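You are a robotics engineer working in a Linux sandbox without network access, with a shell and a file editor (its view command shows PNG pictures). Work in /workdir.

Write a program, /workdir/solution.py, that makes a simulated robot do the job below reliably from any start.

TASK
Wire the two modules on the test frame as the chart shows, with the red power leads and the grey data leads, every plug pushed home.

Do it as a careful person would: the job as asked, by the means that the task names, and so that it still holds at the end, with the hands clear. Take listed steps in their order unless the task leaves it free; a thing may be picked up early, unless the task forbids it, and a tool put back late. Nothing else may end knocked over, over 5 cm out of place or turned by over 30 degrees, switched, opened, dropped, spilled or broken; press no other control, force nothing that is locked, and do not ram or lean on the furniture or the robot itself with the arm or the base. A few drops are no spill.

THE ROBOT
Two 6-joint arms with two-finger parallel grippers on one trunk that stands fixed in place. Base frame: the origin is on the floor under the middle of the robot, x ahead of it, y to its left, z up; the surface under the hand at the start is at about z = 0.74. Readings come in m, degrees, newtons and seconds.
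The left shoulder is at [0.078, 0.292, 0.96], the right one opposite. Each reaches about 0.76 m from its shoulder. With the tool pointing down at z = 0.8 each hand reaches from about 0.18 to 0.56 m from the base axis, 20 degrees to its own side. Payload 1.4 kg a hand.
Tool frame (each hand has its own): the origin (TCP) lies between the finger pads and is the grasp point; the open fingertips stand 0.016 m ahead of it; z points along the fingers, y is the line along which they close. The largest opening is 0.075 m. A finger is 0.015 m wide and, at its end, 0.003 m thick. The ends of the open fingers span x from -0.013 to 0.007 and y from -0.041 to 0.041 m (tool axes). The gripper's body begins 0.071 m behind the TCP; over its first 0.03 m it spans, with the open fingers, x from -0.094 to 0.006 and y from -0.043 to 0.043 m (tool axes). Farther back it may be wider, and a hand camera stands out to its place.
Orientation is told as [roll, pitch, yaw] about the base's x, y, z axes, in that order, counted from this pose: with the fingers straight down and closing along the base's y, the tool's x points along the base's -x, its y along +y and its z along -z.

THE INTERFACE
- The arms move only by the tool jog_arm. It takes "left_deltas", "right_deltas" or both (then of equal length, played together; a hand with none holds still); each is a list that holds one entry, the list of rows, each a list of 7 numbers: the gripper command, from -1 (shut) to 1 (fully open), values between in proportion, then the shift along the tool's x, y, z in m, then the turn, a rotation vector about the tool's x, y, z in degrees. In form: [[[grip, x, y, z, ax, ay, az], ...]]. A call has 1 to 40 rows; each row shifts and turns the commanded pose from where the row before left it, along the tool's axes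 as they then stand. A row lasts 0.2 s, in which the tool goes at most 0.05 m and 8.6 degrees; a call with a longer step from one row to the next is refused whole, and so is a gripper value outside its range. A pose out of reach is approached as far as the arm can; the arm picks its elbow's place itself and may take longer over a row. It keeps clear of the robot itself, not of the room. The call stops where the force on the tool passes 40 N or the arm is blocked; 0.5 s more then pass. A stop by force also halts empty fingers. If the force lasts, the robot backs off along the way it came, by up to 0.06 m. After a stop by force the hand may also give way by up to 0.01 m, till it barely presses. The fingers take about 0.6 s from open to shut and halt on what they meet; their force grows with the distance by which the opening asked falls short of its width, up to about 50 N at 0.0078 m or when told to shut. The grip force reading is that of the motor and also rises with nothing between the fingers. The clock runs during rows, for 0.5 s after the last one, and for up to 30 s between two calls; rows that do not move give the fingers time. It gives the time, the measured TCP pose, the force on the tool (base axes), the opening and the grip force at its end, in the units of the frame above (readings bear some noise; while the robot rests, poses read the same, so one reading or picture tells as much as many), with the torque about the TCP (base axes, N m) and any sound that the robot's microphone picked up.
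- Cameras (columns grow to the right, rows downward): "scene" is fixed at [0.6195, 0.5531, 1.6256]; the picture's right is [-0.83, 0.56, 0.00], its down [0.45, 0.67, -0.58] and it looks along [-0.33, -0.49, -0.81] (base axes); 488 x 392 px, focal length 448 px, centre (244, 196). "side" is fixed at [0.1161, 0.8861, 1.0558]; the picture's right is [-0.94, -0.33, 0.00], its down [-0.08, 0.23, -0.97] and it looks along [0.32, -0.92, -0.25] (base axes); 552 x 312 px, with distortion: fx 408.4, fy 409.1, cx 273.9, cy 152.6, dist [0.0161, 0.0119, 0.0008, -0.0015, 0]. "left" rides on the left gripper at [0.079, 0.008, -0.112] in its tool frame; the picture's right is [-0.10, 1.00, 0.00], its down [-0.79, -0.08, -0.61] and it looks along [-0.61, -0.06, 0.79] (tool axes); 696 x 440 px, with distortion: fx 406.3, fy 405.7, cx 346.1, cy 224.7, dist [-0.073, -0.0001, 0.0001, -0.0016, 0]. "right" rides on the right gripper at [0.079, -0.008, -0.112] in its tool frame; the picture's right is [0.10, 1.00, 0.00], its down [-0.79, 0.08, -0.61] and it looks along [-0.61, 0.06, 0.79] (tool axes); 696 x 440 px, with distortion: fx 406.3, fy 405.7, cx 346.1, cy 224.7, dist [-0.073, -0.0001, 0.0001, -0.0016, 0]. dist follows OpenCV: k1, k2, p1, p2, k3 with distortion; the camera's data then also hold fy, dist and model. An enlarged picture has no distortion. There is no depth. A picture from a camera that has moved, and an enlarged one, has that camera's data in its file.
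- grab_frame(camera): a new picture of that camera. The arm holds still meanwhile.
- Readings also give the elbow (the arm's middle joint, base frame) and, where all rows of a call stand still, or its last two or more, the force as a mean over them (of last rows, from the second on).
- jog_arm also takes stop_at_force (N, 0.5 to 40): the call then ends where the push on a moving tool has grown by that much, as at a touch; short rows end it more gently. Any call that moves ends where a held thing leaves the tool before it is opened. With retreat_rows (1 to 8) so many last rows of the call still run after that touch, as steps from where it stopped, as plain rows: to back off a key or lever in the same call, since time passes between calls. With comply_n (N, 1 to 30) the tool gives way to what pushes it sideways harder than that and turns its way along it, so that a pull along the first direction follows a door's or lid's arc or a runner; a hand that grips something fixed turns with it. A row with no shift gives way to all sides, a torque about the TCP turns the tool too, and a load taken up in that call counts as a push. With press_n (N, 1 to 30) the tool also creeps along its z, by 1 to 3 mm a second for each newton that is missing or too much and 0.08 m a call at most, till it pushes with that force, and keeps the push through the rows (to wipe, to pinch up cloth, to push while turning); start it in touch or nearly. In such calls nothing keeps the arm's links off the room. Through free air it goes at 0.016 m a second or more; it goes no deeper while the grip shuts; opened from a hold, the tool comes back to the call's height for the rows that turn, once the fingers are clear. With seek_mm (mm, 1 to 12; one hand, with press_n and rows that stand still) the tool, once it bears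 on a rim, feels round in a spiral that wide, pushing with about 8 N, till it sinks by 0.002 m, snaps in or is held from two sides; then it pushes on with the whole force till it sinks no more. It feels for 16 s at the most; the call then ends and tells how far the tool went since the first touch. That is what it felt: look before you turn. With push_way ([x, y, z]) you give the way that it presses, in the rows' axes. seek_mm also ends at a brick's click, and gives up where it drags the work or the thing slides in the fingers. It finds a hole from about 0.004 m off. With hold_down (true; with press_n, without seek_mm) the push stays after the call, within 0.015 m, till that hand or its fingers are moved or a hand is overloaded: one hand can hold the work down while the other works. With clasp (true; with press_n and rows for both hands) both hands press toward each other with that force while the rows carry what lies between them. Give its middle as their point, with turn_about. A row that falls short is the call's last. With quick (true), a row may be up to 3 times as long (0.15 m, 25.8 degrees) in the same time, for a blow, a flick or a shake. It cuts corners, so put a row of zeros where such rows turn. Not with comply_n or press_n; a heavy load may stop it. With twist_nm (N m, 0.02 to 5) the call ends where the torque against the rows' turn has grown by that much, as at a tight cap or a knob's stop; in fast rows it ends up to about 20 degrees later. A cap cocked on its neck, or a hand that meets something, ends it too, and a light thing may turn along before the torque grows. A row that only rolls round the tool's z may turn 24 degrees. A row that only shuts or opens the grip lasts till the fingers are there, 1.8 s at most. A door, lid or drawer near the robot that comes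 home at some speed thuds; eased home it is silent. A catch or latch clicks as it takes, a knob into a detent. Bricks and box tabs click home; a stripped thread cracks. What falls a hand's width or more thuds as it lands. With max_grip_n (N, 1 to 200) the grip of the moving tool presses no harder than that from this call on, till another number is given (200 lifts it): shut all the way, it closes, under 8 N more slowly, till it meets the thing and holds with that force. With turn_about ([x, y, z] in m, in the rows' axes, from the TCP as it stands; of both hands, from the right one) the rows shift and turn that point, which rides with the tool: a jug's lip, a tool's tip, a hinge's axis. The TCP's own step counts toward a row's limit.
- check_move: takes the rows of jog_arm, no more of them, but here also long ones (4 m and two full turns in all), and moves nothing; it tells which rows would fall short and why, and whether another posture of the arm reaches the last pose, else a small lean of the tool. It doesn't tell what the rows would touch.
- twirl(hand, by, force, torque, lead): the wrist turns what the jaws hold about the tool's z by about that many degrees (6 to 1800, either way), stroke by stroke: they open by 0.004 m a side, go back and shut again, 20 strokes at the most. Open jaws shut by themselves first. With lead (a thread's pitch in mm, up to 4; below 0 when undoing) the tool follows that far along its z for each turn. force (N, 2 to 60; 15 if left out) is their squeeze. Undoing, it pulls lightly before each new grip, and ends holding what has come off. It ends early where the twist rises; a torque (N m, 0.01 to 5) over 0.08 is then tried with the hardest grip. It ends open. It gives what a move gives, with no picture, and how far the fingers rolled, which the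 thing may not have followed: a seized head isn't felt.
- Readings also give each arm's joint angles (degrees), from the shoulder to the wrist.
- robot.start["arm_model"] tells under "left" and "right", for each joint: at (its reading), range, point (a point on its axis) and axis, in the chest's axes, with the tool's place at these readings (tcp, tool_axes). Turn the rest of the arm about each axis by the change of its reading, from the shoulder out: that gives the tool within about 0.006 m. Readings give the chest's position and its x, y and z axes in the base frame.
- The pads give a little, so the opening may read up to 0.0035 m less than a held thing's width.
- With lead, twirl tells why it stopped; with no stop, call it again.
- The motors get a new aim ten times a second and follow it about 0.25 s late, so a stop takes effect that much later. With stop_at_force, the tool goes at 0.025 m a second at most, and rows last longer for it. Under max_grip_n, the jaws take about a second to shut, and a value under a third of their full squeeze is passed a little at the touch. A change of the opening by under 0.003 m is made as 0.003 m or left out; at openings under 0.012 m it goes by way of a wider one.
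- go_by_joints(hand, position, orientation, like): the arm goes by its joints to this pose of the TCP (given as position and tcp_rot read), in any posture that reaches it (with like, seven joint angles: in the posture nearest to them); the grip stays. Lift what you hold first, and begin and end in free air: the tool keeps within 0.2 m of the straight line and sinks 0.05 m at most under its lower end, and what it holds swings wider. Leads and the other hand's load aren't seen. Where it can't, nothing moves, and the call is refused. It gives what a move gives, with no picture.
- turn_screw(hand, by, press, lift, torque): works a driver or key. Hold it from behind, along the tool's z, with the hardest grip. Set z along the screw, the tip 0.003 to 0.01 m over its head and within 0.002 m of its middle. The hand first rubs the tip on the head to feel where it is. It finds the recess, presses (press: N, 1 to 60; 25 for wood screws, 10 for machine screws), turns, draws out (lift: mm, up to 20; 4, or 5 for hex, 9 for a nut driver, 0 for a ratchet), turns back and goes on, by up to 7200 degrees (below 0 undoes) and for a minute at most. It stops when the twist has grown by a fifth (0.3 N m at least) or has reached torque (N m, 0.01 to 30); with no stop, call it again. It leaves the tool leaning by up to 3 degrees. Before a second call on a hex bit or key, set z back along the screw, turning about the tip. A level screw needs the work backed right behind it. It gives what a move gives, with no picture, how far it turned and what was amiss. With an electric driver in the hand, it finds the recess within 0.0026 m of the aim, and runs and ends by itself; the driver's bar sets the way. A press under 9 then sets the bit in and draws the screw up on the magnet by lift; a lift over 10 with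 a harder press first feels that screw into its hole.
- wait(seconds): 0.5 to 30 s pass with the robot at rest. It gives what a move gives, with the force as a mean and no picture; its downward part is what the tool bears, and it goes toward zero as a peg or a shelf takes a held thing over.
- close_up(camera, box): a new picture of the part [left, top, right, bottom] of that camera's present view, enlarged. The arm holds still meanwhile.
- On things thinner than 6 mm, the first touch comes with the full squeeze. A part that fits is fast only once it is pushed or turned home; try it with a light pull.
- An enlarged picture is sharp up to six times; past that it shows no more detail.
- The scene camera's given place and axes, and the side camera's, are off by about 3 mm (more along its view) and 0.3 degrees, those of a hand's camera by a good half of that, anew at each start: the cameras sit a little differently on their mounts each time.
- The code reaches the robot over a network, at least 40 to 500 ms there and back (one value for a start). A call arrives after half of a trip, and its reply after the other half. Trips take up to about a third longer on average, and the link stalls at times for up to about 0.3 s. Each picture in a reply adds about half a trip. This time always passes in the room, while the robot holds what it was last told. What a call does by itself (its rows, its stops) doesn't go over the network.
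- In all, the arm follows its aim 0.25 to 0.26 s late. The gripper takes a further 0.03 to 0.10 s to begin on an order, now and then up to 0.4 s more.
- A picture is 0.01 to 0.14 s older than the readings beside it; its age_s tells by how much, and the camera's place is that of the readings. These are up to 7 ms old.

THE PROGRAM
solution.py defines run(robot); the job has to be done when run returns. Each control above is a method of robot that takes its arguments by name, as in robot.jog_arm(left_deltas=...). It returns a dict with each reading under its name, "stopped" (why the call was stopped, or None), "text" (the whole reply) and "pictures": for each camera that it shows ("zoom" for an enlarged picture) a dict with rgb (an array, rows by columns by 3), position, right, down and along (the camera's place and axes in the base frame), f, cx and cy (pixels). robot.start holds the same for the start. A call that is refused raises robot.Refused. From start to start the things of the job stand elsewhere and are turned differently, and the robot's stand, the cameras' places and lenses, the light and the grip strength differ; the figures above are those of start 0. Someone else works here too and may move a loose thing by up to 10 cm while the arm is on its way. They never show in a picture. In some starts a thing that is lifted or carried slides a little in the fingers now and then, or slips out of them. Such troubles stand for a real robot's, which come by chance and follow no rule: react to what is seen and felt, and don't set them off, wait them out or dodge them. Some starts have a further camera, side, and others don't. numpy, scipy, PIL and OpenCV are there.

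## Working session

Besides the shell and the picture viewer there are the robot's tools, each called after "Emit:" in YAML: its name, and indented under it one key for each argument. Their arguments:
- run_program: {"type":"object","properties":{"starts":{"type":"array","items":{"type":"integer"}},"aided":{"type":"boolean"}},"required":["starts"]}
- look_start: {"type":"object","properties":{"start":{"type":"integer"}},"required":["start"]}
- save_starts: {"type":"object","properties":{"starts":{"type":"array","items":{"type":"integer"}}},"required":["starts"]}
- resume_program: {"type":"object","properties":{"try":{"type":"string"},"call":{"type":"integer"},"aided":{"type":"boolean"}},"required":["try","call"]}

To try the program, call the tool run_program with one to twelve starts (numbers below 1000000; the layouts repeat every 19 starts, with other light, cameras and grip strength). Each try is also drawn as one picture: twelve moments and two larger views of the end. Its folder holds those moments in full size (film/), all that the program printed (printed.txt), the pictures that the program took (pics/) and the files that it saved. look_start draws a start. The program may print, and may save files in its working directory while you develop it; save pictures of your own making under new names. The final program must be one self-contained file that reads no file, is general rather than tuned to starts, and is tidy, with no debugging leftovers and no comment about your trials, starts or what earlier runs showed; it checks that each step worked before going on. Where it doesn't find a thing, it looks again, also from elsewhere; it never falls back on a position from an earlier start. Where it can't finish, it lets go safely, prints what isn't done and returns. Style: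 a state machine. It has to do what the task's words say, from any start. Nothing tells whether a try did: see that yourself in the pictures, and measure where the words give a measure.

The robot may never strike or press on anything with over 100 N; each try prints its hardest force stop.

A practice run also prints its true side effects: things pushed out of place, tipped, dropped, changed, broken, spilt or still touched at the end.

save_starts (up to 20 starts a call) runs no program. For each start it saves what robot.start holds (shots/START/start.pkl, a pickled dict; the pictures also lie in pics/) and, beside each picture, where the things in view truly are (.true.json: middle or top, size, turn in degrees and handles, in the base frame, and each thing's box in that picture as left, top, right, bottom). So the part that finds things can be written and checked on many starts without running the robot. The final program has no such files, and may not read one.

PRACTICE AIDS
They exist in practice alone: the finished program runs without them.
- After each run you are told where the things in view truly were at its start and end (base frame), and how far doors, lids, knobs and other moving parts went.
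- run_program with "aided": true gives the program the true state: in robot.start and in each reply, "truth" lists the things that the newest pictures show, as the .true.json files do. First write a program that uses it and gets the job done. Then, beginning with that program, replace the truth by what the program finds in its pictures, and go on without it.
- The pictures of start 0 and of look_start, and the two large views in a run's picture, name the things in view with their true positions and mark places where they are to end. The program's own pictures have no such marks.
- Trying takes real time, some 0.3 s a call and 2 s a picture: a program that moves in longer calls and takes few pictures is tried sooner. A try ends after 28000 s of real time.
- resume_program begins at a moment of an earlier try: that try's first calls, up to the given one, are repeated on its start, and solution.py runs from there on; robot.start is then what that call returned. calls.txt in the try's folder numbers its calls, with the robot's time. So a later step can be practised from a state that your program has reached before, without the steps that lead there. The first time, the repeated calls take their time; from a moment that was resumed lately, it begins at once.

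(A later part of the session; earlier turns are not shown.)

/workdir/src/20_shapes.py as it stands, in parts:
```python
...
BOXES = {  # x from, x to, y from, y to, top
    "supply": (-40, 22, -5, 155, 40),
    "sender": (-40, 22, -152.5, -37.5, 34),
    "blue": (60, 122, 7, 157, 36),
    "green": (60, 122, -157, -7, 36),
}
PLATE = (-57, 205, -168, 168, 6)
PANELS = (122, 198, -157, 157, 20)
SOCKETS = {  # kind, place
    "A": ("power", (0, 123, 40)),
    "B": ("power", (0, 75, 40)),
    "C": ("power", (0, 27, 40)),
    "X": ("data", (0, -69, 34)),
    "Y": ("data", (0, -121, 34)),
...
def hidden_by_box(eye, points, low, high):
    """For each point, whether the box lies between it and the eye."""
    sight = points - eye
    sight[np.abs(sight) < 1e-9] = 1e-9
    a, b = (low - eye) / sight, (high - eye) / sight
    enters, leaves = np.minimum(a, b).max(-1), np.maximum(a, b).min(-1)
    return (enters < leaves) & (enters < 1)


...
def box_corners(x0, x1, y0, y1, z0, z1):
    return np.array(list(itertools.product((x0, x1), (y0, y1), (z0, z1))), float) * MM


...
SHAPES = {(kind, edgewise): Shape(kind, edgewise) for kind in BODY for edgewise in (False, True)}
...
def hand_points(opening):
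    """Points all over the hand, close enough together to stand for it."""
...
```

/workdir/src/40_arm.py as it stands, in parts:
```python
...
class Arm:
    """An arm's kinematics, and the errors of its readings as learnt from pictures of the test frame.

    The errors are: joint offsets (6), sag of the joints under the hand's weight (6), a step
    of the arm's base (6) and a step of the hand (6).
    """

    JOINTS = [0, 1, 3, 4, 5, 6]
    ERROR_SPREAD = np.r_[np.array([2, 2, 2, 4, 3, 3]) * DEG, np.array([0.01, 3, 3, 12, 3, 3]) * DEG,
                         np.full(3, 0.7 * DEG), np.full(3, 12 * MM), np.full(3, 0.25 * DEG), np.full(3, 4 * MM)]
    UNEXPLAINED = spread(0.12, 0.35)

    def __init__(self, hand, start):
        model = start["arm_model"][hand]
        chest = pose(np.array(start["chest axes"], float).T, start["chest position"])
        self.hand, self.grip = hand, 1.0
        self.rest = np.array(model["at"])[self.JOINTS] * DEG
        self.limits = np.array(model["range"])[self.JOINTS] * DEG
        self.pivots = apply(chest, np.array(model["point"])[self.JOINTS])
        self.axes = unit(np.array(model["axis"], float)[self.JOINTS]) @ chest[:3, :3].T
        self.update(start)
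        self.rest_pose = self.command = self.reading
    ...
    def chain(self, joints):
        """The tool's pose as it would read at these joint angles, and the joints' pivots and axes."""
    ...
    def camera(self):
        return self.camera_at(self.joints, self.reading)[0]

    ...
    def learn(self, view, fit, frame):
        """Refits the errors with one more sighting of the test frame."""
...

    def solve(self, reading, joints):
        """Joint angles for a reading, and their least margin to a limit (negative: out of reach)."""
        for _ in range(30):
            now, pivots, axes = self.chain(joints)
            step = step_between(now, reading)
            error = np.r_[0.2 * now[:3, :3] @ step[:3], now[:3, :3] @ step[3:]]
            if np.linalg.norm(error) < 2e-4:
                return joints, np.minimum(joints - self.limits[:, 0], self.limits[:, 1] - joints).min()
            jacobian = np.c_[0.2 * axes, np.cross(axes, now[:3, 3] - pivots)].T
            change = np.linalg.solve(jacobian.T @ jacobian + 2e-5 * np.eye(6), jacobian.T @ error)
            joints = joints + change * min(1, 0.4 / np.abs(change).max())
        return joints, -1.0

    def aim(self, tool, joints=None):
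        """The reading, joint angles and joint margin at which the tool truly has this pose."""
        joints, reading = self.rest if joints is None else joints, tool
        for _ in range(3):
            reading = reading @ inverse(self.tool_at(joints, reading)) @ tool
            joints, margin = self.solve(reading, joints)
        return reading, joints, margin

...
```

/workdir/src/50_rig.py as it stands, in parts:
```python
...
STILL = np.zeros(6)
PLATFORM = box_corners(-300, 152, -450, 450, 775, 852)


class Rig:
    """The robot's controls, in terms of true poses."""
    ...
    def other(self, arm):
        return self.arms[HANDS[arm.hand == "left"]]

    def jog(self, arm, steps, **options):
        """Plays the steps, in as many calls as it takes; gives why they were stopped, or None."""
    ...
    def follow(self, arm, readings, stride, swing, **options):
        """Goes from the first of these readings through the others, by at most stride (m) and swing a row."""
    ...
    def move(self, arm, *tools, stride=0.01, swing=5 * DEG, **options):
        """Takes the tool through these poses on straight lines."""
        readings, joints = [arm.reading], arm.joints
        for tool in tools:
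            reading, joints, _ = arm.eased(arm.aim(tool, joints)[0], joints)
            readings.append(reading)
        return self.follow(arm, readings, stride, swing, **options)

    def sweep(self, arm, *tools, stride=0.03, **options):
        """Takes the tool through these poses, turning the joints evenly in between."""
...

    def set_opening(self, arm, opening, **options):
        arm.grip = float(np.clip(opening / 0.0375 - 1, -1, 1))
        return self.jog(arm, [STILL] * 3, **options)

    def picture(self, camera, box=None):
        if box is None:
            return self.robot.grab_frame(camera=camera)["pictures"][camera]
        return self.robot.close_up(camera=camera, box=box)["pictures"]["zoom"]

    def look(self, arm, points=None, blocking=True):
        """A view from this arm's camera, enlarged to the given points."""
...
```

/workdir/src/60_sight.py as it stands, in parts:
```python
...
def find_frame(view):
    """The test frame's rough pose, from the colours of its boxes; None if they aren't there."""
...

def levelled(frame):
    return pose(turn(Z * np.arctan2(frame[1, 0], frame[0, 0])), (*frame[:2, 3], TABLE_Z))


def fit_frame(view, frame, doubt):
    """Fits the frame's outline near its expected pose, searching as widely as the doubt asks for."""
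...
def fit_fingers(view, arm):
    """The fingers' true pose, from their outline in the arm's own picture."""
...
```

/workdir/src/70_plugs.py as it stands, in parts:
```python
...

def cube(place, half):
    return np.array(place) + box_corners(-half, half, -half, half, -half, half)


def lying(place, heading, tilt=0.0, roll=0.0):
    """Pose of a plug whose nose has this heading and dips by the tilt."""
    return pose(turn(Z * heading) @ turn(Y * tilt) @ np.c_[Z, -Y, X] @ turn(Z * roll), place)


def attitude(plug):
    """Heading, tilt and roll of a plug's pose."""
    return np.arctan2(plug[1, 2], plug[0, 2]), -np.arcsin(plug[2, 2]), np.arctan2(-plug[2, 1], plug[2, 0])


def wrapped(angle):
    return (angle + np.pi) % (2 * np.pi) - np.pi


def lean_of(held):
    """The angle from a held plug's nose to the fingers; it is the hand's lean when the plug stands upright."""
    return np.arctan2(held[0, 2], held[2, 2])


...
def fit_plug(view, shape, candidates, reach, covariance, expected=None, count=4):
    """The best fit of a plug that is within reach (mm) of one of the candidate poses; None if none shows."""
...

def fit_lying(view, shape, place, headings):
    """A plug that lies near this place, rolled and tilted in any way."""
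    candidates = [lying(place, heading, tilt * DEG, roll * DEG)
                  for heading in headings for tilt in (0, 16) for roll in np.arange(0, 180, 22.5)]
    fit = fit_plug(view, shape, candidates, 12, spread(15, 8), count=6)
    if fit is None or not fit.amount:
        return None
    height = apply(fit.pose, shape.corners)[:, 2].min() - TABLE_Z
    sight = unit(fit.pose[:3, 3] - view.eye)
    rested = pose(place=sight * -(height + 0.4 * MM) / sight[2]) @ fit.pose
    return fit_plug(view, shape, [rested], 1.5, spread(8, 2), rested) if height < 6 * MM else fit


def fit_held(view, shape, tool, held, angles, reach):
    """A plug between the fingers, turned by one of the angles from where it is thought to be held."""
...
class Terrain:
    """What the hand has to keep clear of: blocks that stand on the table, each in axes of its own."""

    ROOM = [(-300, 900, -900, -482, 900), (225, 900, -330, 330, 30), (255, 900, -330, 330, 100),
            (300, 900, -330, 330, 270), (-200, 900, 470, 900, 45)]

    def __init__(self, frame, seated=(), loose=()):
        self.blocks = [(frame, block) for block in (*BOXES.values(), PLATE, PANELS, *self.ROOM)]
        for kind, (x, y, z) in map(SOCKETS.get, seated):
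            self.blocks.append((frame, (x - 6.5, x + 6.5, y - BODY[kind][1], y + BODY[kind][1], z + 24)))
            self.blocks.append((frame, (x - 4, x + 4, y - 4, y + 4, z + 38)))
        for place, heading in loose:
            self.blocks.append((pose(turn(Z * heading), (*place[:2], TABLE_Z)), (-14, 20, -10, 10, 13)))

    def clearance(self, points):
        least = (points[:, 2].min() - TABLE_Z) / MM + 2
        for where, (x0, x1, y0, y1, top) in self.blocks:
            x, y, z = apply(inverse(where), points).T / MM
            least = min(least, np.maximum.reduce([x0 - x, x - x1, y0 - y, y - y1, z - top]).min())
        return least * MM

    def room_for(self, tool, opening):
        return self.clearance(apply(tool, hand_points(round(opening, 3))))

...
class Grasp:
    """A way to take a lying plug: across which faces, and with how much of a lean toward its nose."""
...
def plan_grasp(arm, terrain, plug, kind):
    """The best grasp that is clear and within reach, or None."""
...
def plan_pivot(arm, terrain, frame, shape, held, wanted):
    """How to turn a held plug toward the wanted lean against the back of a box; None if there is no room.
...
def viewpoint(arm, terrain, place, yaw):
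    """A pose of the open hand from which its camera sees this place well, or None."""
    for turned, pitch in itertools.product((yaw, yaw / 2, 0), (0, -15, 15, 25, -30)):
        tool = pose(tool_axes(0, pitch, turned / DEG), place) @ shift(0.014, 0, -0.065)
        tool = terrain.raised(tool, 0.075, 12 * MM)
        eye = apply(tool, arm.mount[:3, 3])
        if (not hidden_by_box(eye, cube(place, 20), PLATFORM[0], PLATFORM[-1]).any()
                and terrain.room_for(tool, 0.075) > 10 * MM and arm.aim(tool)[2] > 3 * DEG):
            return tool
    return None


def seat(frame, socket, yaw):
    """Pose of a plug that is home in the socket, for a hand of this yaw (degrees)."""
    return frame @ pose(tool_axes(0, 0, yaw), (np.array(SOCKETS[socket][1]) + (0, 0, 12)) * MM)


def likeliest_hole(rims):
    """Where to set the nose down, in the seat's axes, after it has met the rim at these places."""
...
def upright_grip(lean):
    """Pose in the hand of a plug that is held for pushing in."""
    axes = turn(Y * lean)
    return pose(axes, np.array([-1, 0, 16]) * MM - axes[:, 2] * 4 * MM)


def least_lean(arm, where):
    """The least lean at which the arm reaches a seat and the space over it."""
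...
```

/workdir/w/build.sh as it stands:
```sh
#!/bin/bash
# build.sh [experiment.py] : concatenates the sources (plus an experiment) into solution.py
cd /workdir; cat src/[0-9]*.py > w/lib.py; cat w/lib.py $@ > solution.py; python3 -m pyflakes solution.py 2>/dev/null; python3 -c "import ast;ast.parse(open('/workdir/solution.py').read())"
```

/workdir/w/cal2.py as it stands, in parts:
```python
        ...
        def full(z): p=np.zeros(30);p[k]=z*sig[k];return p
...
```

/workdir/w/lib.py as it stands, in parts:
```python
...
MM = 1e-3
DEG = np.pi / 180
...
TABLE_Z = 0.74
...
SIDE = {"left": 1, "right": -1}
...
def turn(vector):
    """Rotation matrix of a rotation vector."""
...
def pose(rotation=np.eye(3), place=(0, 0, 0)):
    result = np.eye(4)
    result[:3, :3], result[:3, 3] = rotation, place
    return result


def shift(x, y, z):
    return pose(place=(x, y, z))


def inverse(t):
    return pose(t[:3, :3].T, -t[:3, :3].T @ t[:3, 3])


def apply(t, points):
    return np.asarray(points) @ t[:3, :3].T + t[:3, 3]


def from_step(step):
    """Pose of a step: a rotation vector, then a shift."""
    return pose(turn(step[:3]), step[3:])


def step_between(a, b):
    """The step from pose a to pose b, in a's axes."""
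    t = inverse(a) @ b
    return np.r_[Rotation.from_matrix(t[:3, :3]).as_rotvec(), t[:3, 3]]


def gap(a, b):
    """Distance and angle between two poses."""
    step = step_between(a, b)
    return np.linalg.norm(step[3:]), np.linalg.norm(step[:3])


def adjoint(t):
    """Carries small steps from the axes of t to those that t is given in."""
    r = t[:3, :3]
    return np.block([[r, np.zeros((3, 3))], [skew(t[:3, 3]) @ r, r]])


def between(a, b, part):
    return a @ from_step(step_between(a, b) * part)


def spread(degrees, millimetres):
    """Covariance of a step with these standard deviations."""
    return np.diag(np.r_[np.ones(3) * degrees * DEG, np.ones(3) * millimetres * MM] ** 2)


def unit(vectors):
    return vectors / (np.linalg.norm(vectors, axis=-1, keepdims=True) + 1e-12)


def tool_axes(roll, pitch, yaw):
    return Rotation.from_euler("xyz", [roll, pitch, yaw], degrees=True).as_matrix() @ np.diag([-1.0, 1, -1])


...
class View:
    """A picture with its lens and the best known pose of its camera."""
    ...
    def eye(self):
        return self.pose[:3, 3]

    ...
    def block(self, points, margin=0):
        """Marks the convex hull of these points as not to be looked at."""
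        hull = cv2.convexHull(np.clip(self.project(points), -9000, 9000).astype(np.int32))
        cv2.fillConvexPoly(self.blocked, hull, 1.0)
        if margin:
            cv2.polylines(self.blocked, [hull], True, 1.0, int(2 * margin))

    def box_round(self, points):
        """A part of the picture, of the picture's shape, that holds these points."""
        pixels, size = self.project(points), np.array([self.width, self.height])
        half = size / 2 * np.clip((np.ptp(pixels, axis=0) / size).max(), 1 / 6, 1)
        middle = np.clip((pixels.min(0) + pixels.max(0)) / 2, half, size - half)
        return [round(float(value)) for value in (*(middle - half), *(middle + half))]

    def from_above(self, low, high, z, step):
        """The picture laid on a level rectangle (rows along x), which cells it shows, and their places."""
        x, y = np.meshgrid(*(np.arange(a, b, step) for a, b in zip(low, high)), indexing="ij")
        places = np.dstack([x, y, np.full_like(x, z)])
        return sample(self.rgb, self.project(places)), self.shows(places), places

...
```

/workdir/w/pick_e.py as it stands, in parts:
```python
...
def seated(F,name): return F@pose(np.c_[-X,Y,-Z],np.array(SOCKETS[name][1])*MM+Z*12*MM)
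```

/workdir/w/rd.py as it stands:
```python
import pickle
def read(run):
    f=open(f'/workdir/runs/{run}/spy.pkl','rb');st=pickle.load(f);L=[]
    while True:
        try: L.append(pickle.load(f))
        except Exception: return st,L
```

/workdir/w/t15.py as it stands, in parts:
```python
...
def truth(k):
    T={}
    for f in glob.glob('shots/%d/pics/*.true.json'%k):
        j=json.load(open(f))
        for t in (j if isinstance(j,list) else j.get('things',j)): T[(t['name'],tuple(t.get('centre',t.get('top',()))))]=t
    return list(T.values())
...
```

```bash
cd /workdir; cp -r src w/src_042; python3 - <<'E'
import re
def sub(f,a,b,n=1):
    s=open(f).read();assert s.count(a)>=1,(f,a);open(f,'w').write(s.replace(a,b) if n==0 else s.replace(a,b,n))
sub('src/20_shapes.py','return (enters < leaves) & (enters < 1)','return (enters < leaves) & (enters < 1) & (leaves > 0)')
f='src/40_arm.py'
sub(f,'np.full(3, 12 * MM)','np.full(3, 16 * MM)')
sub(f,'''    UNEXPLAINED = spread(0.12, 0.35)
''','''    UNEXPLAINED = spread(0.12, 0.35)
    STIFFNESS = np.array([400, 350, 350, 15, 12.5, 12.5])  # of the joints, N m a radian
    FLEX = 1 / 6000  # of the links, m a newton
''')
sub(f,'''    def solve(self, reading, joints):''','''    def wind_up(self, force, point):
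        """How the command has to move (base axes) for the soft joints to press with a force at a point of the hand."""
        plain, pivots, axes = self.chain(self.joints)
        torques = np.cross(axes, apply(plain, point) - pivots) @ force
        return pose(place=force * self.FLEX) @ self.chain(self.joints + torques / self.STIFFNESS)[0] @ inverse(plain)

    def solve(self, reading, joints):''')
f='src/50_rig.py'
sub(f,'''PLATFORM = box_corners(-300, 152, -450, 450, 775, 852)
''','')
sub(f,'''    def set_opening(''','''    def press(self, arm, point, way, force):
        """Goes down by the way, presses straight down with a point of the hand, and lets up again."""
        arm.command = arm.reading
        lowered = shift(0, 0, -way) @ arm.reading
        ramp = [arm.wind_up(-Z * force * part, point) @ lowered for part in np.linspace(0, 1, 9)]
        if not self.follow(arm, [arm.reading, between(arm.reading, lowered, 0.5), *ramp], 0.02, 5 * DEG):
            self.follow(arm, [arm.command, arm.reading], 0.012, 3 * DEG)
        self.let_up(arm, point)

    def let_up(self, arm, point):
        """Takes the load off a point of the hand that presses on something."""
        for _ in range(3):
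            if np.linalg.norm(arm.force) > 12:
                self.follow(arm, [arm.reading, arm.wind_up(0.8 * arm.force, point) @ arm.reading], 0.012, 3 * DEG)

    def set_opening(''')
f='src/70_plugs.py'
sub(f,'''    def __init__(self, frame, seated=(), loose=()):
        self.blocks = [(frame, block) for block in (*BOXES.values(), PLATE, PANELS, *self.ROOM)]
''','''    PLATFORM = (-300, 152, -450, 450, 112)  # the robot's own, in the base's axes

    def __init__(self, frame, seated=(), loose=()):
        self.blocks = [(frame, block) for block in (*BOXES.values(), PLATE, PANELS, *self.ROOM)]
        self.blocks.append((shift(0, 0, TABLE_Z), self.PLATFORM))
''')
sub(f,'''(-200, 900, 470, 900, 45)]

''','''(-200, 900, 480, 900, 45)]
''')
sub(f,'''    def room_for(''','''    def hides(self, eye, points):
        """Which of the points lie in a block or behind one, as seen from the eye."""
        hidden = np.zeros(len(points), bool)
        for where, (x0, x1, y0, y1, top) in self.blocks:
            local = inverse(where)
            hidden |= hidden_by_box(apply(local, eye) / MM, apply(local, points) / MM, (x0, y0, -9), (x1, y1, top))
        return hidden

    def room_for(''')
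sub(f,'''        if (not hidden_by_box(eye, cube(place, 20), PLATFORM[0], PLATFORM[-1]).any()
''','''        if (not terrain.hides(eye, place + box_corners(-10, 10, -10, 10, 8, 10)).any()
''')
sub(f,'''def fit_lying(view, shape, place, headings):
    """A plug that lies near this place, rolled and tilted in any way."""
    candidates = [lying(place, heading, tilt * DEG, roll * DEG)
                  for heading in headings for tilt in (0, 16) for roll in np.arange(0, 180, 22.5)]
''','''def fit_lying(view, shape, place, headings, tilts=(0, 16), rolls=np.arange(0, 180, 22.5)):
    """A plug that lies near this place, rolled and tilted in any way."""
    candidates = [lying(place, heading, tilt * DEG, roll * DEG)
                  for heading, tilt, roll in itertools.product(headings, tilts, rolls)]
''')
E
cat > src/80_find.py <<'E'
# ---------------------------------------------------------------- finding loose plugs

ALL_HEADINGS = np.arange(0, 360, 15) * DEG
TABLE_EDGE = -180 * MM  # along the test frame's x


def plug_spots(view, kind, frame, terrain):
    """Places on the table that stand out from it as a plug does: dark for data, bluish white for power."""
    colours, usable, places = view.from_above((0.12, -0.6), (0.64, 0.6), TABLE_Z + 7 * MM, 1.5 * MM)
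    usable &= apply(inverse(frame), places)[..., 0] > TABLE_EDGE
    usable[usable] = ~terrain.hides(view.eye, places[usable] - 3 * MM * Z)
    if usable.sum() < 500:
        return []
    level = np.log(colours + 8)
    mark = level[..., 2] if kind == "power" else -level.mean(2)
    mark = np.where(usable, mark - np.median(mark[usable]), 0)
    ground = (cv2.medianBlur(np.clip(128 + 80 * mark, 0, 255).astype(np.uint8), 41) - 128.0) / 80
    contrast = cv2.GaussianBlur(((mark - ground) * usable).astype(np.float32), (0, 0), 1)
    core = cv2.erode(contrast, cv2.getStructuringElement(cv2.MORPH_ELLIPSE, (7, 7)))
    core = cv2.GaussianBlur(np.maximum(core, 0), (0, 0), 2.5)
    peaks = (core == cv2.dilate(core, np.ones((13, 13)))) & (core > {"power": 0.07, "data": 0.2}[kind]) & usable
    return places[peaks][np.argsort(-core[peaks])[:6]]


def place_of(plug):
    return plug[:3, 3]


def unlike_a_pair(one, other):
    """How far (mm) two plugs are from lying side by side like those of one lead."""
    first, second = attitude(one)[0], attitude(other)[0]
    turned = wrapped(first - second)
    along, across, _ = turn(-Z * (second + turned / 2)) @ (place_of(one) - place_of(other)) / MM
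    return np.linalg.norm([along, abs(across) - 42, min(0.3 * abs(turned) / DEG, 20)])


def mate_of(plug, others):
    """Which of three plugs is this one's mate, if the leads lie as they were put down."""
    return int(np.argmin([unlike_a_pair(plug, others[k]) + unlike_a_pair(others[k - 1], others[k - 2])
                          for k in range(3)]))


def odd_one(plugs, spare_lead):
    """Which of three plugs doesn't belong to the spare lead, given where that one's plugs last lay."""
    def misfit(pair):
        moved = min(sum(np.linalg.norm(place_of(now) - place_of(then)) for now, then in zip(pair, order))
                    for order in (spare_lead, spare_lead[::-1]))
        return unlike_a_pair(*pair) + min(0.5 * moved / MM, 15)

    return int(np.argmin([misfit((plugs[k - 1], plugs[k - 2])) for k in range(3)]))


E
cat > src/90_job.py <<'E'
# ---------------------------------------------------------------- the job

# The chart's leads in the order of work, each with a free socket in which a plug can wait for the other hand.
WIRING = [("green OUT", "blue IN", "X"), ("C", "green 5 V", "B"), ("blue 5 V", "A", "B"), ("Y", "green IN", "X")]
OWN_HAND = {"power": "left", "data": "right"}
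PIVOT_GRIP = 4
NOSE_TIP = shift(0, 0, 20 * MM)
MOST_SETBACKS = 12
CALIBRATION_POSES = [((0, 0, 0), (-0.05, 0.04, 0.22)), ((0, 20, 0), (-0.04, 0.1, 0.12)),
                     ((0, -45, 0), (-0.02, 0.08, 0.12)), ((0, -45, 0), (0, -0.06, 0.12)),
                     ((0, 10, -40), (-0.02, 0.1, 0.16)), ((0, 0, 30), (-0.02, -0.05, 0.15))]
SURVEY_PLACES = [(-0.05, 0.27), (-0.165, 0.23), (0.03, 0.3), (-0.15, 0.08), (-0.11, 0.38)]


class Setback(Exception):
    """A step didn't work."""


class Job:
    """The state machine. Each state is a method that gives the next one."""

    def __init__(self, robot):
        self.rig = Rig(robot)
        self.frame = self.arm = self.shape = self.held = None
        self.leads = list(WIRING)
        self.seated, self.used, self.loose, self.spare_lead, self.awkward = [], [], [], [], []
        self.setbacks = self.pivots = self.presented = 0

    def run(self):
        state = self.locate
        while state:
            try:
                state = state()
            except (Setback, self.rig.robot.Refused) as setback:
                print("Setback:", setback)
                self.setbacks += 1
                state = self.recover if self.frame is not None and self.setbacks <= MOST_SETBACKS else None

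    # ---- helpers

    @property
    def kind(self):
        return SOCKETS[self.leads[0][0]][0]

    @property
    def terrain(self):
        return Terrain(self.frame, self.seated, self.loose)

    @property
    def nose(self):
        return place_of(self.held @ NOSE_TIP)

    def check(self, stopped):
        if stopped:
            raise Setback(stopped)

    def check_hold(self):
        if abs(self.arm.opening + 1 * MM - self.shape.width) > 2.5 * MM:
            raise Setback("the plug isn't held by its faces")

    def travel(self, goal, clearance, stride=0.03):
        """Takes the hand to a pose, passing over everything by the clearance."""
        arm, terrain = self.arm, self.terrain
        points = hand_points(round(arm.opening, 3))[::3]
        if self.held is not None:
            points = np.vstack([points, apply(self.held, self.shape.corners)])
        start = arm.tool
        lowest = max(start[2, 3], goal[2, 3])
        for level in lowest + np.arange(0, max(TABLE_Z + 0.26 - lowest, 0.001), 0.012):
            ends = [shift(0, 0, level - end[2, 3]) @ end for end in (start, goal)]
            if all(terrain.clearance(apply(between(*ends, part), points) - Z * clearance) > 2 * MM
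                   for part in np.linspace(0, 1, 11)):
                break
        self.check(self.rig.sweep(arm, *ends, goal, stride=stride))

    def take_over(self, arm):
        """Makes this the working arm, with the other one out of its way."""
        if self.arm is not arm:
            self.travel(resting_pose(self.arm, self.frame[1, 3]), 0.12, 0.04)
            self.arm = arm

    def sight_frame(self):
        """Refits the arm's errors with a look at the test frame; gives the view, and whether the frame showed well."""
        view = self.rig.look(self.arm)
        fit = fit_frame(view, self.frame, self.arm.doubt(self.frame))
        seen = fit is not None and fit.support > 0.6 and fit.amount > 20
        if seen:
            self.arm.learn(view, fit, self.frame)
            view.pose = self.arm.camera
        return view, seen

    def look_at_held(self):
        return self.rig.look(self.arm, cube(apply(self.arm.tool @ self.held, Z * 2 * MM), 27))

    def sight_held(self, *tools):
        """Refits the held plug's pose from here and from these poses, whose backgrounds blend away."""
        self.check_hold()
        arm, views = self.arm, [self.look_at_held()]
        for tool in tools:
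            self.check(self.rig.move(arm, tool))
            views.append(self.look_at_held())
        view = views[-1]
        view.rgb = (np.max if self.kind == "data" else np.min)([each.rgb for each in views], axis=0)
        fit = fit_held(view, self.shape, arm.tool, self.held, range(-15, 16, 5), 4)
        if fit.support < 0.8:
            fit = max(fit, fit_held(view, self.shape, arm.tool, self.held, range(-40, 61, 5), 9), key=merit)
        if fit.support < 0.6:
            raise Setback("the plug in the hand can't be made out")
        self.held = inverse(arm.tool) @ fit.pose

    def sight_miss(self):
        """The step from where the nose's tip is at home to where it is."""
        view, plug = self.look_at_held(), self.arm.tool @ self.held
        for hull in self.shape.hulls:
            view.block(apply(plug, hull), 8)
        fit = fit_frame(view, self.frame, self.arm.doubt(self.frame))
        frame = fit.pose if fit is not None and fit.support > 0.4 else self.frame
        return step_between(seat(frame, self.socket, self.yaw) @ NOSE_TIP, plug @ NOSE_TIP)

    def find_plugs(self, count):
        """Looks over the table from one place after another till it has found so many loose plugs."""
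        shape, plugs = SHAPES[self.kind, False], []
        own = self.rig.arms[OWN_HAND[self.kind]]
        for arm, (x, y) in itertools.product((own, self.rig.other(own)), SURVEY_PLACES):
            self.take_over(arm)
            arm.grip, place = -1.0, apply(self.frame, (x, y * SIDE[arm.hand], 0.25))
            self.travel(pose(tool_axes(0, 0, 0), np.maximum(place, (0.2, -1, 0))), 0.12, 0.04)
            for spot in plug_spots(self.sight_frame()[0], self.kind, self.frame, Terrain(self.frame, self.seated)):
                if all(np.linalg.norm(spot - place_of(plug)) > 16 * MM for plug in plugs):
                    view = self.rig.look(arm, cube(spot, 26))
                    fit = fit_lying(view, shape, spot, ALL_HEADINGS, (0,), (0, 45, 90, 135))
                    if (fit is not None and fit.support > 0.7 and fit.amount > 45
                            and all(gap(fit.pose, plug)[0] > 12 * MM for plug in plugs)):
                        plugs.append(fit.pose)
                if len(plugs) == count:
                    return plugs
        return plugs

    def best_seat(self, arm, socket, edgewise):
        """The least lean at which the arm reaches the socket, and the hand's yaw for it."""
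        yaws = (-90 * SIDE[arm.hand], 90 * SIDE[arm.hand]) if edgewise else (0,)
        return min(((least_lean(arm, seat(self.frame, socket, yaw)), yaw) for yaw in yaws), key=lambda way: way[0])

    def loosen(self, force):
        self.rig.jog(self.arm, [STILL] * 5, max_grip_n=force)

    # ---- states

    def locate(self):
        """Finds the test frame with the scene camera, or else with a hand's camera."""
        rig = self.rig
        for self.arm in rig.arms.values():
            self.check(rig.sweep(self.arm, resting_pose(self.arm, 0), stride=0.04))
        view = View(rig.picture("scene"))
        rough = find_frame(view)
        if rough is not None:
            view = View(rig.picture("scene", view.box_round(apply(rough, box_corners(-70, 140, -180, 180, 0, 40)))))
            fit = fit_frame(view, rough, np.diag(np.r_[0.3 * DEG, 0.3 * DEG, 2 * DEG, 8 * MM, 8 * MM, 2 * MM] ** 2))
            if fit is not None and fit.support > 0.75:
                self.frame = levelled(fit.pose, view.eye)
                return self.calibrate
        for place in ((0.32, -0.02, 0.99), (0.28, -0.1, 0.97), (0.38, -0.05, 0.97), (0.3, 0.06, 0.97)):
            self.arm.grip = -1.0
            self.check(rig.sweep(self.arm, pose(tool_axes(0, 0, 0), place), stride=0.04))
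            view = rig.look(self.arm)
            rough = find_frame(view)
            doubt = np.diag(np.r_[3 * DEG, 3 * DEG, 3 * DEG, 8 * MM, 8 * MM, 15 * MM] ** 2)
            fit = None if rough is None else fit_frame(view, rough, doubt)
            if fit is not None and fit.support > 0.75:
                self.frame = levelled(fit.pose, view.eye)
                return self.calibrate
        raise Setback("the test frame isn't to be seen")

    def calibrate(self):
        """Learns how each arm's readings differ from the truth."""
        rig = self.rig
        for arm in rig.arms.values():
            self.take_over(arm)
            if arm.opening < 0.07:
                rig.set_opening(arm, 0.075)
            view = rig.look(arm, apply(arm.tool, box_corners(-20, 10, -62, 62, -20, 20)), blocking=False)
            arm.mount = inverse(fit_fingers(view, arm).pose) @ arm.camera
            arm.grip, side = -1.0, SIDE[arm.hand]
            for (roll, pitch, yaw), (x, y, z) in CALIBRATION_POSES:
                self.travel(self.frame @ pose(tool_axes(roll, pitch, yaw * side), (x, y * side, z)), 0.02, 0.04)
                self.sight_frame()
        return self.choose

    def choose(self):
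        """Decides what to do next for the lead in work."""
        if not self.leads:
            return self.finish
        self.missing = [socket for socket in self.leads[0][:2] if socket not in self.used]
        if not self.missing:
            self.leads, self.used = self.leads[1:], []
            return self.choose
        self.pivots = self.presented = 0
        return self.unplug if len(self.used) == 2 else self.survey

    def survey(self):
        """Finds the loose plugs of the lead's kind, and picks the one to take."""
        count = 2 * sum(SOCKETS[lead[0]][0] == self.kind for lead in self.leads) - len(self.used)
        self.loose = []
        plugs = self.find_plugs(count)
        if len(plugs) < count:
            raise Setback(f"found only {len(plugs)} of {count} loose {self.kind} plugs")
        sides = [apply(inverse(self.frame), place_of(plug))[1] for plug in plugs]
        tried = [sum(gap(plug, other)[0] < 10 * MM for other in self.awkward) for plug in plugs]
        pick = odd_one(plugs, self.spare_lead) if count == 3 else int(np.argmin(np.abs(sides) + tried))
        self.plug, self.loose = plugs.pop(pick), plugs
        if count == 4:
            self.spare_lead = [plug for k, plug in enumerate(plugs) if k != mate_of(self.plug, plugs)]
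        self.awkward.append(self.plug)
        self.take_over(self.rig.arms["left" if self.plug[1, 3] > -0.08 * SIDE[OWN_HAND[self.kind]] else "right"])
        return self.inspect

    def inspect(self):
        """Takes a close look at the plug and plans the grasp."""
        arm, terrain, shape = self.arm, self.terrain, SHAPES[self.kind, False]
        place, heading = place_of(self.plug), attitude(self.plug)[0]
        tool = viewpoint(arm, terrain, place, np.clip(wrapped(heading - np.pi), -60 * DEG, 60 * DEG))
        if tool is None:
            raise Setback("no view of the plug")
        arm.grip = 1.0
        self.travel(tool, 0.05)
        view = self.rig.look(arm, cube(place, 32))
        fit = fit_lying(view, shape, place, heading + np.arange(-24, 25, 12) * DEG)
        if fit is not None and fit.support < 0.8:
            fit = max(fit, fit_lying(view, shape, place, ALL_HEADINGS) or fit, key=merit)
        if fit is None or fit.support < 0.6:
            raise Setback("the plug isn't where it was seen")
        self.plug = fit.pose
        self.grasp = plan_grasp(arm, terrain, self.plug, self.kind)
        if self.grasp is None:
            raise Setback("no clear grasp of the plug")
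        return self.take

    def take(self):
        """Looks again from just above, closes the fingers on the plug and lifts it."""
        rig, arm, grasp = self.rig, self.arm, self.grasp
        arm.grip = float(grasp.opening / 0.0375 - 1)
        self.travel(shift(0, 0, 0.022) @ grasp.tool, 0.005, 0.02)
        view = rig.look(arm, cube(place_of(self.plug), 26))
        tries = [self.plug @ pose(turn(X * angle * DEG)) for angle in (-4, 0, 4)]
        level = adjoint(pose(self.plug[:3, :3].T))
        covariance = level @ np.diag(np.r_[3 * DEG, 3 * DEG, 5 * DEG, 5 * MM, 5 * MM, 0.5 * MM] ** 2) @ level.T
        fit = fit_plug(view, SHAPES[self.kind, False], tries, 6, covariance, self.plug)
        if fit is None or fit.support < 0.55:
            raise Setback("the plug isn't where it was seen")
        grasp = plan_grasp(arm, self.terrain, fit.pose, self.kind)
        if grasp is None or grasp.shape is not self.grasp.shape:
            grasp = Grasp(fit.pose, self.kind, self.grasp.quarter, self.grasp.lean, self.grasp.depth)
        self.grasp = grasp
        self.check(rig.move(arm, shift(0, 0, 0.016) @ grasp.tool, shift(0, 0, 0.003) @ grasp.tool, stride=0.006))
        rig.move(arm, grasp.tool, stride=0.003, stop_at_force=10)
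        rig.set_opening(arm, 0, max_grip_n=200)
        self.shape = grasp.shape
        self.check_hold()
        self.held = inverse(arm.tool) @ grasp.plug
        self.check(rig.move(arm, shift(0, 0, 0.025) @ arm.tool))
        self.sight_held()
        return self.assign

    def assign(self):
        """Picks the socket for the plug in the hand."""
        first, _, spare = self.leads[0]
        far_in = not self.used and abs(SOCKETS[first][1][1]) < 60
        for self.socket in ([] if far_in else self.missing) + [spare] * (spare not in self.used):
            self.least_lean, self.yaw = self.best_seat(self.arm, self.socket, self.shape.edgewise)
            if self.least_lean <= 28 * DEG:
                break
        return self.pivot

    def pivot(self):
        """Turns the lightly held plug in the fingers, by its nose against the side of a box."""
        rig, arm = self.rig, self.arm
        self.pivots += 1
        plan = plan_pivot(arm, self.terrain, self.frame, self.shape, self.held, self.least_lean)
        if plan is None or self.pivots > 3:
            raise Setback("the plug can't be turned in the hand")
        free, resting, turned = plan
        self.travel(shift(0, 0, 0.04) @ free[0], 0.012, 0.02)
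        self.check_hold()
        self.sight_frame()
        self.check(rig.move(arm, shift(0, 0, 0.006) @ free[0], stride=0.006))
        self.loosen(PIVOT_GRIP)
        self.check(rig.move(arm, free[0], stride=0.003))
        arm.command = arm.reading
        for tool in free[1:] + [tool @ shift(3 * MM, 0, -0.5 * MM) for tool in resting + resting[-1:]]:
            self.check(rig.move(arm, tool, stride=0.003, swing=2 * DEG))
        away = 0.003 * self.frame[:3, 0]
        self.check(rig.follow(arm, [arm.command, pose(place=away) @ arm.reading], 0.01, 5 * DEG))
        self.loosen(200)
        self.held = turned
        self.check(rig.move(arm, pose(place=away + 0.004 * Z) @ arm.tool, pose(place=away + 0.045 * Z) @ arm.tool))
        return self.present

    def present(self):
        """Brings the plug over its socket, and checks how it stands in the fingers."""
        self.presented += 1
        if self.presented > 4:
            raise Setback("the plug doesn't go in")
        self.check_hold()
        tool = seat(self.frame, self.socket, self.yaw) @ inverse(self.held)
        back = unit(tool[:3, 0] * (1, 1, 0))
        hovers = [pose(place=(back * away + Z * up) * MM) @ tool for away, up in ((10, 40), (22, 20), (0, 26))]
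        self.travel(hovers[0], 0.012, 0.02)
        self.sight_frame()
        self.sight_held(*hovers[1:])
        return self.pivot if lean_of(self.held) > max(self.least_lean + 12 * DEG, 42 * DEG) else self.insert

    def insert(self):
        """Sets the nose into the hole by sight and pushes the plug home."""
        rig, arm, rims = self.rig, self.arm, []
        home = seat(self.frame, self.socket, self.yaw) @ NOSE_TIP
        trim = np.zeros(6)
        for _ in range(4):
            spot = np.r_[0, 0, 0, likeliest_hole(rims), 0]
            for _ in range(3):
                for height in (15, 10):
                    tip = shift(0, 0, height * MM) @ home @ from_step(spot + trim)
                    self.check(rig.move(arm, tip @ inverse(self.held @ NOSE_TIP), stride=0.003))
                miss = self.sight_miss() - spot
                trim -= 0.5 * miss * (1, 1, 1, 1, 1, 0)
                if np.abs(miss[3:5]).max() < 0.8 * MM:
                    break
            rig.heard = ""
            for force in (30, 38):
                rig.press(arm, self.nose, -miss[5] - 4 * MM, force)
                miss = self.sight_miss()
                if "snap" in rig.heard:
                    return self.release
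                if miss[5] < -6.8 * MM:
                    break
            rims.append(miss[3:])
            self.check(rig.move(arm, shift(0, 0, 0.006) @ arm.tool, stride=0.003))
            if abs(miss[5] + 7.5 * MM) > 3 * MM:
                break
        return self.present

    def release(self):
        """Lets go of the seated plug and draws back from it."""
        rig, arm = self.rig, self.arm
        self.seated.append(self.socket)
        self.used.append(self.socket)
        self.held = None
        rig.set_opening(arm, self.shape.width + 16 * MM)
        back = unit(arm.tool[:3, 0] * (1, 1, 0))
        self.check(rig.move(arm, pose(place=0.01 * (back + Z)) @ arm.tool, pose(place=0.035 * (back + Z)) @ arm.tool))
        return self.choose

    def unplug(self):
        """Takes the waiting plug from the free socket, with the hand that best reaches its own socket."""
        rig, spare, self.socket, self.yaw = self.rig, self.leads[0][2], self.missing[0], 0
        leans = {hand: max(self.best_seat(arm, socket, False)[0] for socket in (spare, self.socket))
                 for hand, arm in rig.arms.items()}
        arm = rig.arms[min(leans, key=leans.get)]
        self.take_over(arm)
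        self.least_lean, self.shape = leans[arm.hand], SHAPES[self.kind, False]
        held, where = upright_grip(max(self.least_lean + 3 * DEG, 20 * DEG)), seat(self.frame, spare, 0)
        tool = where @ inverse(held)
        arm.grip = float((self.shape.width + 16 * MM) / 0.0375 - 1)
        self.travel(shift(-0.03, 0, 0.012) @ tool, 0.06)
        self.sight_frame()
        self.check(rig.move(arm, shift(0, 0, 0.002) @ tool, stride=0.006))
        self.check(rig.move(arm, tool))
        rig.set_opening(arm, 0, max_grip_n=200)
        self.check_hold()
        held, rig.heard = inverse(arm.tool) @ where, ""
        rig.move(arm, shift(0, 0, 0.03) @ arm.tool, stride=0.003)
        if "pop" not in rig.heard:
            raise Setback("the plug doesn't come out")
        self.held = held
        self.seated.remove(spare)
        self.used.remove(spare)
        return self.present

    def recover(self):
        """Gets the hand clear after a setback."""
        rig, arm = self.rig, self.arm
        rig.let_up(arm, np.zeros(3))
        self.loosen(200)
        if self.held is not None and arm.opening > 8 * MM:
            rig.move(arm, shift(0, 0, 0.03) @ arm.tool)
            return self.lay_down
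        self.held = None
        if arm.opening > 3 * MM:
            rig.set_opening(arm, arm.opening + 12 * MM)
        rig.move(arm, shift(0, 0, max(0.0, min(0.05, 0.95 - arm.tool[2, 3]))) @ arm.tool)
        return self.choose

    def lay_down(self):
        """Lays the plug in the hand on a free part of the table, its nose toward the robot."""
        rig, arm = self.rig, self.arm
        tool = free_place(arm, self.terrain, self.frame, self.shape, self.held, self.used, self.loose)
        self.travel(shift(0, 0, 0.01) @ tool, 0.03)
        rig.move(arm, tool, stride=0.003, stop_at_force=8)
        self.held = None
        rig.set_opening(arm, arm.opening + 16 * MM)
        self.check(rig.move(arm, shift(-0.02, 0, 0.05) @ arm.tool))
        return self.choose

    def finish(self):
        self.travel(resting_pose(self.arm, self.frame[1, 3]), 0.12, 0.04)
        print("All leads are plugged in.")


def run(robot):
    Job(robot).run()

E
python3 - <<'E'
def sub(f,a,b,n=1):
    s=open(f).read();assert s.count(a)>=1,(f,a);open(f,'w').write(s.replace(a,b,n))
f='/workdir/src/60_sight.py'
sub(f,'''def levelled(frame):
    return pose(turn(Z * np.arctan2(frame[1, 0], frame[0, 0])), (*frame[:2, 3], TABLE_Z))
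''','''def levelled(frame, eye):
    """The frame's pose, swung about the eye that saw it till it is level, and set on the table."""
    swing = turn(np.cross(frame[:3, 2], Z))
    frame = pose(swing, eye - swing @ eye) @ frame
    return pose(turn(Z * np.arctan2(frame[1, 0], frame[0, 0])), (*frame[:2, 3], TABLE_Z))
''')
f='/workdir/src/70_plugs.py'
sub(f,'''        for place, heading in loose:
            self.blocks.append((pose(turn(Z * heading), (*place[:2], TABLE_Z)), (-14, 20, -10, 10, 13)))
''','''        for plug in loose:
            self.blocks.append((pose(turn(Z * attitude(plug)[0]), (*plug[:2, 3], TABLE_Z)), (-14, 20, -10, 10, 13)))
''')
sub(f,'''def seat(frame''','''def resting_pose(arm, middle):
    """Where a hand is out of the other one's way, if the work lies at this y."""
    return pose(tool_axes(0, 0, 0), (0.22, 0.5 * middle + 0.33 * SIDE[arm.hand], 1.02))


def free_place(arm, terrain, frame, shape, held, sockets, loose):
    """The hand's pose for laying a held plug down: clear of other things, and in reach of the lead's other end."""
    axes = tool_axes(0, np.clip(90 - lean_of(held) / DEG, -30, 8), 0)
    plug = pose(axes) @ held
    drop = min(apply(plug, shape.corners)[:, 2].min(), -17 * MM)
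    best, best_score = None, -np.inf
    for x, y in itertools.product(np.arange(-130, 61, 20) * MM, np.arange(0, 361, 20) * MM):
        place = apply(frame, (x, y * SIDE[arm.hand], 2 * MM - drop))
        tool = pose(axes, place)
        away = min([np.linalg.norm(place - place_of(other)) for other in loose] + [0.07])
        taut = max([np.linalg.norm(place - place_of(seat(frame, socket, 0))) - 0.24 for socket in sockets] + [0])
        score = 2 * away - 4 * taut + min(terrain.room_for(shift(0, 0, 0.04) @ tool, 0.075), 0.04) - 0.1 * abs(x + 0.05)
        if score > best_score and terrain.room_for(tool, 0.06) > 0 and arm.aim(tool)[2] > 0:
            best, best_score = tool, score
    return best


def seat(frame''')
sub(f,'''def cube(place, half):''','''def place_of(thing):
    return thing[:3, 3]


def cube(place, half):''')
sub('/workdir/src/80_find.py','''def place_of(plug):
    return plug[:3, 3]


''','')
E
grep -n "PLATFORM" src/*
```

```text
src/70_plugs.py:79:    PLATFORM = (-300, 152, -450, 450, 112)  # the robot's own, in the base's axes
src/70_plugs.py:83:        self.blocks.append((shift(0, 0, TABLE_Z), self.PLATFORM))
```

```bash
cd /workdir; wc -l src/*; grep -n "def free_place\|def resting_pose\|def levelled\|def wind_up\|def press\|def hides\|def place_of" src/*; w/build.sh && echo built
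```

```text
   88 src/10_base.py
  189 src/20_shapes.py
  181 src/30_view.py
  134 src/40_arm.py
   98 src/50_rig.py
   68 src/60_sight.py
  258 src/70_plugs.py
   48 src/80_find.py
  410 src/90_job.py
 1474 total
src/40_arm.py:95:    def wind_up(self, force, point):
src/50_rig.py:63:    def press(self, arm, point, way, force):
src/60_sight.py:27:def levelled(frame, eye):
src/70_plugs.py:9:def place_of(thing):
src/70_plugs.py:97:    def hides(self, eye, points):
src/70_plugs.py:209:def resting_pose(arm, middle):
src/70_plugs.py:214:def free_place(arm, terrain, frame, shape, held, sockets, loose):
built
```

```bash
cd /workdir; ls runs/035_start0/pics | head -12 | tr '\n' ' '; ls runs/035_start0/pics | wc -l; grep -c "grab_frame\|close_up" runs/035_start0/calls.txt; tail -2 runs/035_start0/calls.txt; python3 - <<'E'
import sys;sys.path.insert(0,'w')
from rd import read
st,L=read('035_start0')
for n,k,r in L[:4]:
    print(n,list(r.keys()) if isinstance(r,dict) else r, list(r.get('pictures',{})))
print(L[2][2]['text'][:1500])
E
```

```text
082_right.json 082_right.png 083_zoom.json 083_zoom.png 086_zoom.json 086_zoom.png 088_zoom.json 088_zoom.png 091_zoom.json 091_zoom.png 095_zoom.json 095_zoom.png 236
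140
458 631.5 s close_up
459 632.4 s close_up
jog_arm ['stopped', 'text', 'clock', 'left_position', 'left_tcp_rot', 'left_ft_force', 'left_ft_torque', 'left_opening', 'left_gripper_force', 'left_joint angles', 'left_elbow', 'right_position', 'right_tcp_rot', 'right_ft_force', 'right_ft_torque', 'right_opening', 'right_gripper_force', 'right_joint angles', 'right_elbow', "right joints allow a turn about the tool's z of", 'chest position', 'chest axes', 'truth', 'pictures'] []
grab_frame ['stopped', 'text', 'taken', 'truth', 'pictures'] ['right']
close_up ['stopped', 'text', '2.07 times; it has an f, cx and cy of its own', 'truth', 'pictures'] ['zoom']
jog_arm ['stopped', 'text', 'clock', 'left_position', 'left_tcp_rot', 'left_ft_force', 'left_ft_torque', 'left_opening', 'left_gripper_force', 'left_joint angles', 'left_elbow', 'right_position', 'right_tcp_rot', 'right_ft_force', 'right_ft_torque', 'right_opening', 'right_gripper_force', 'right_joint angles', 'right_elbow', "right joints allow a turn about the tool's z of", 'chest position', 'chest axes', 'truth', 'pictures'] []
2.07 times; it has an f, cx and cy of its own
```

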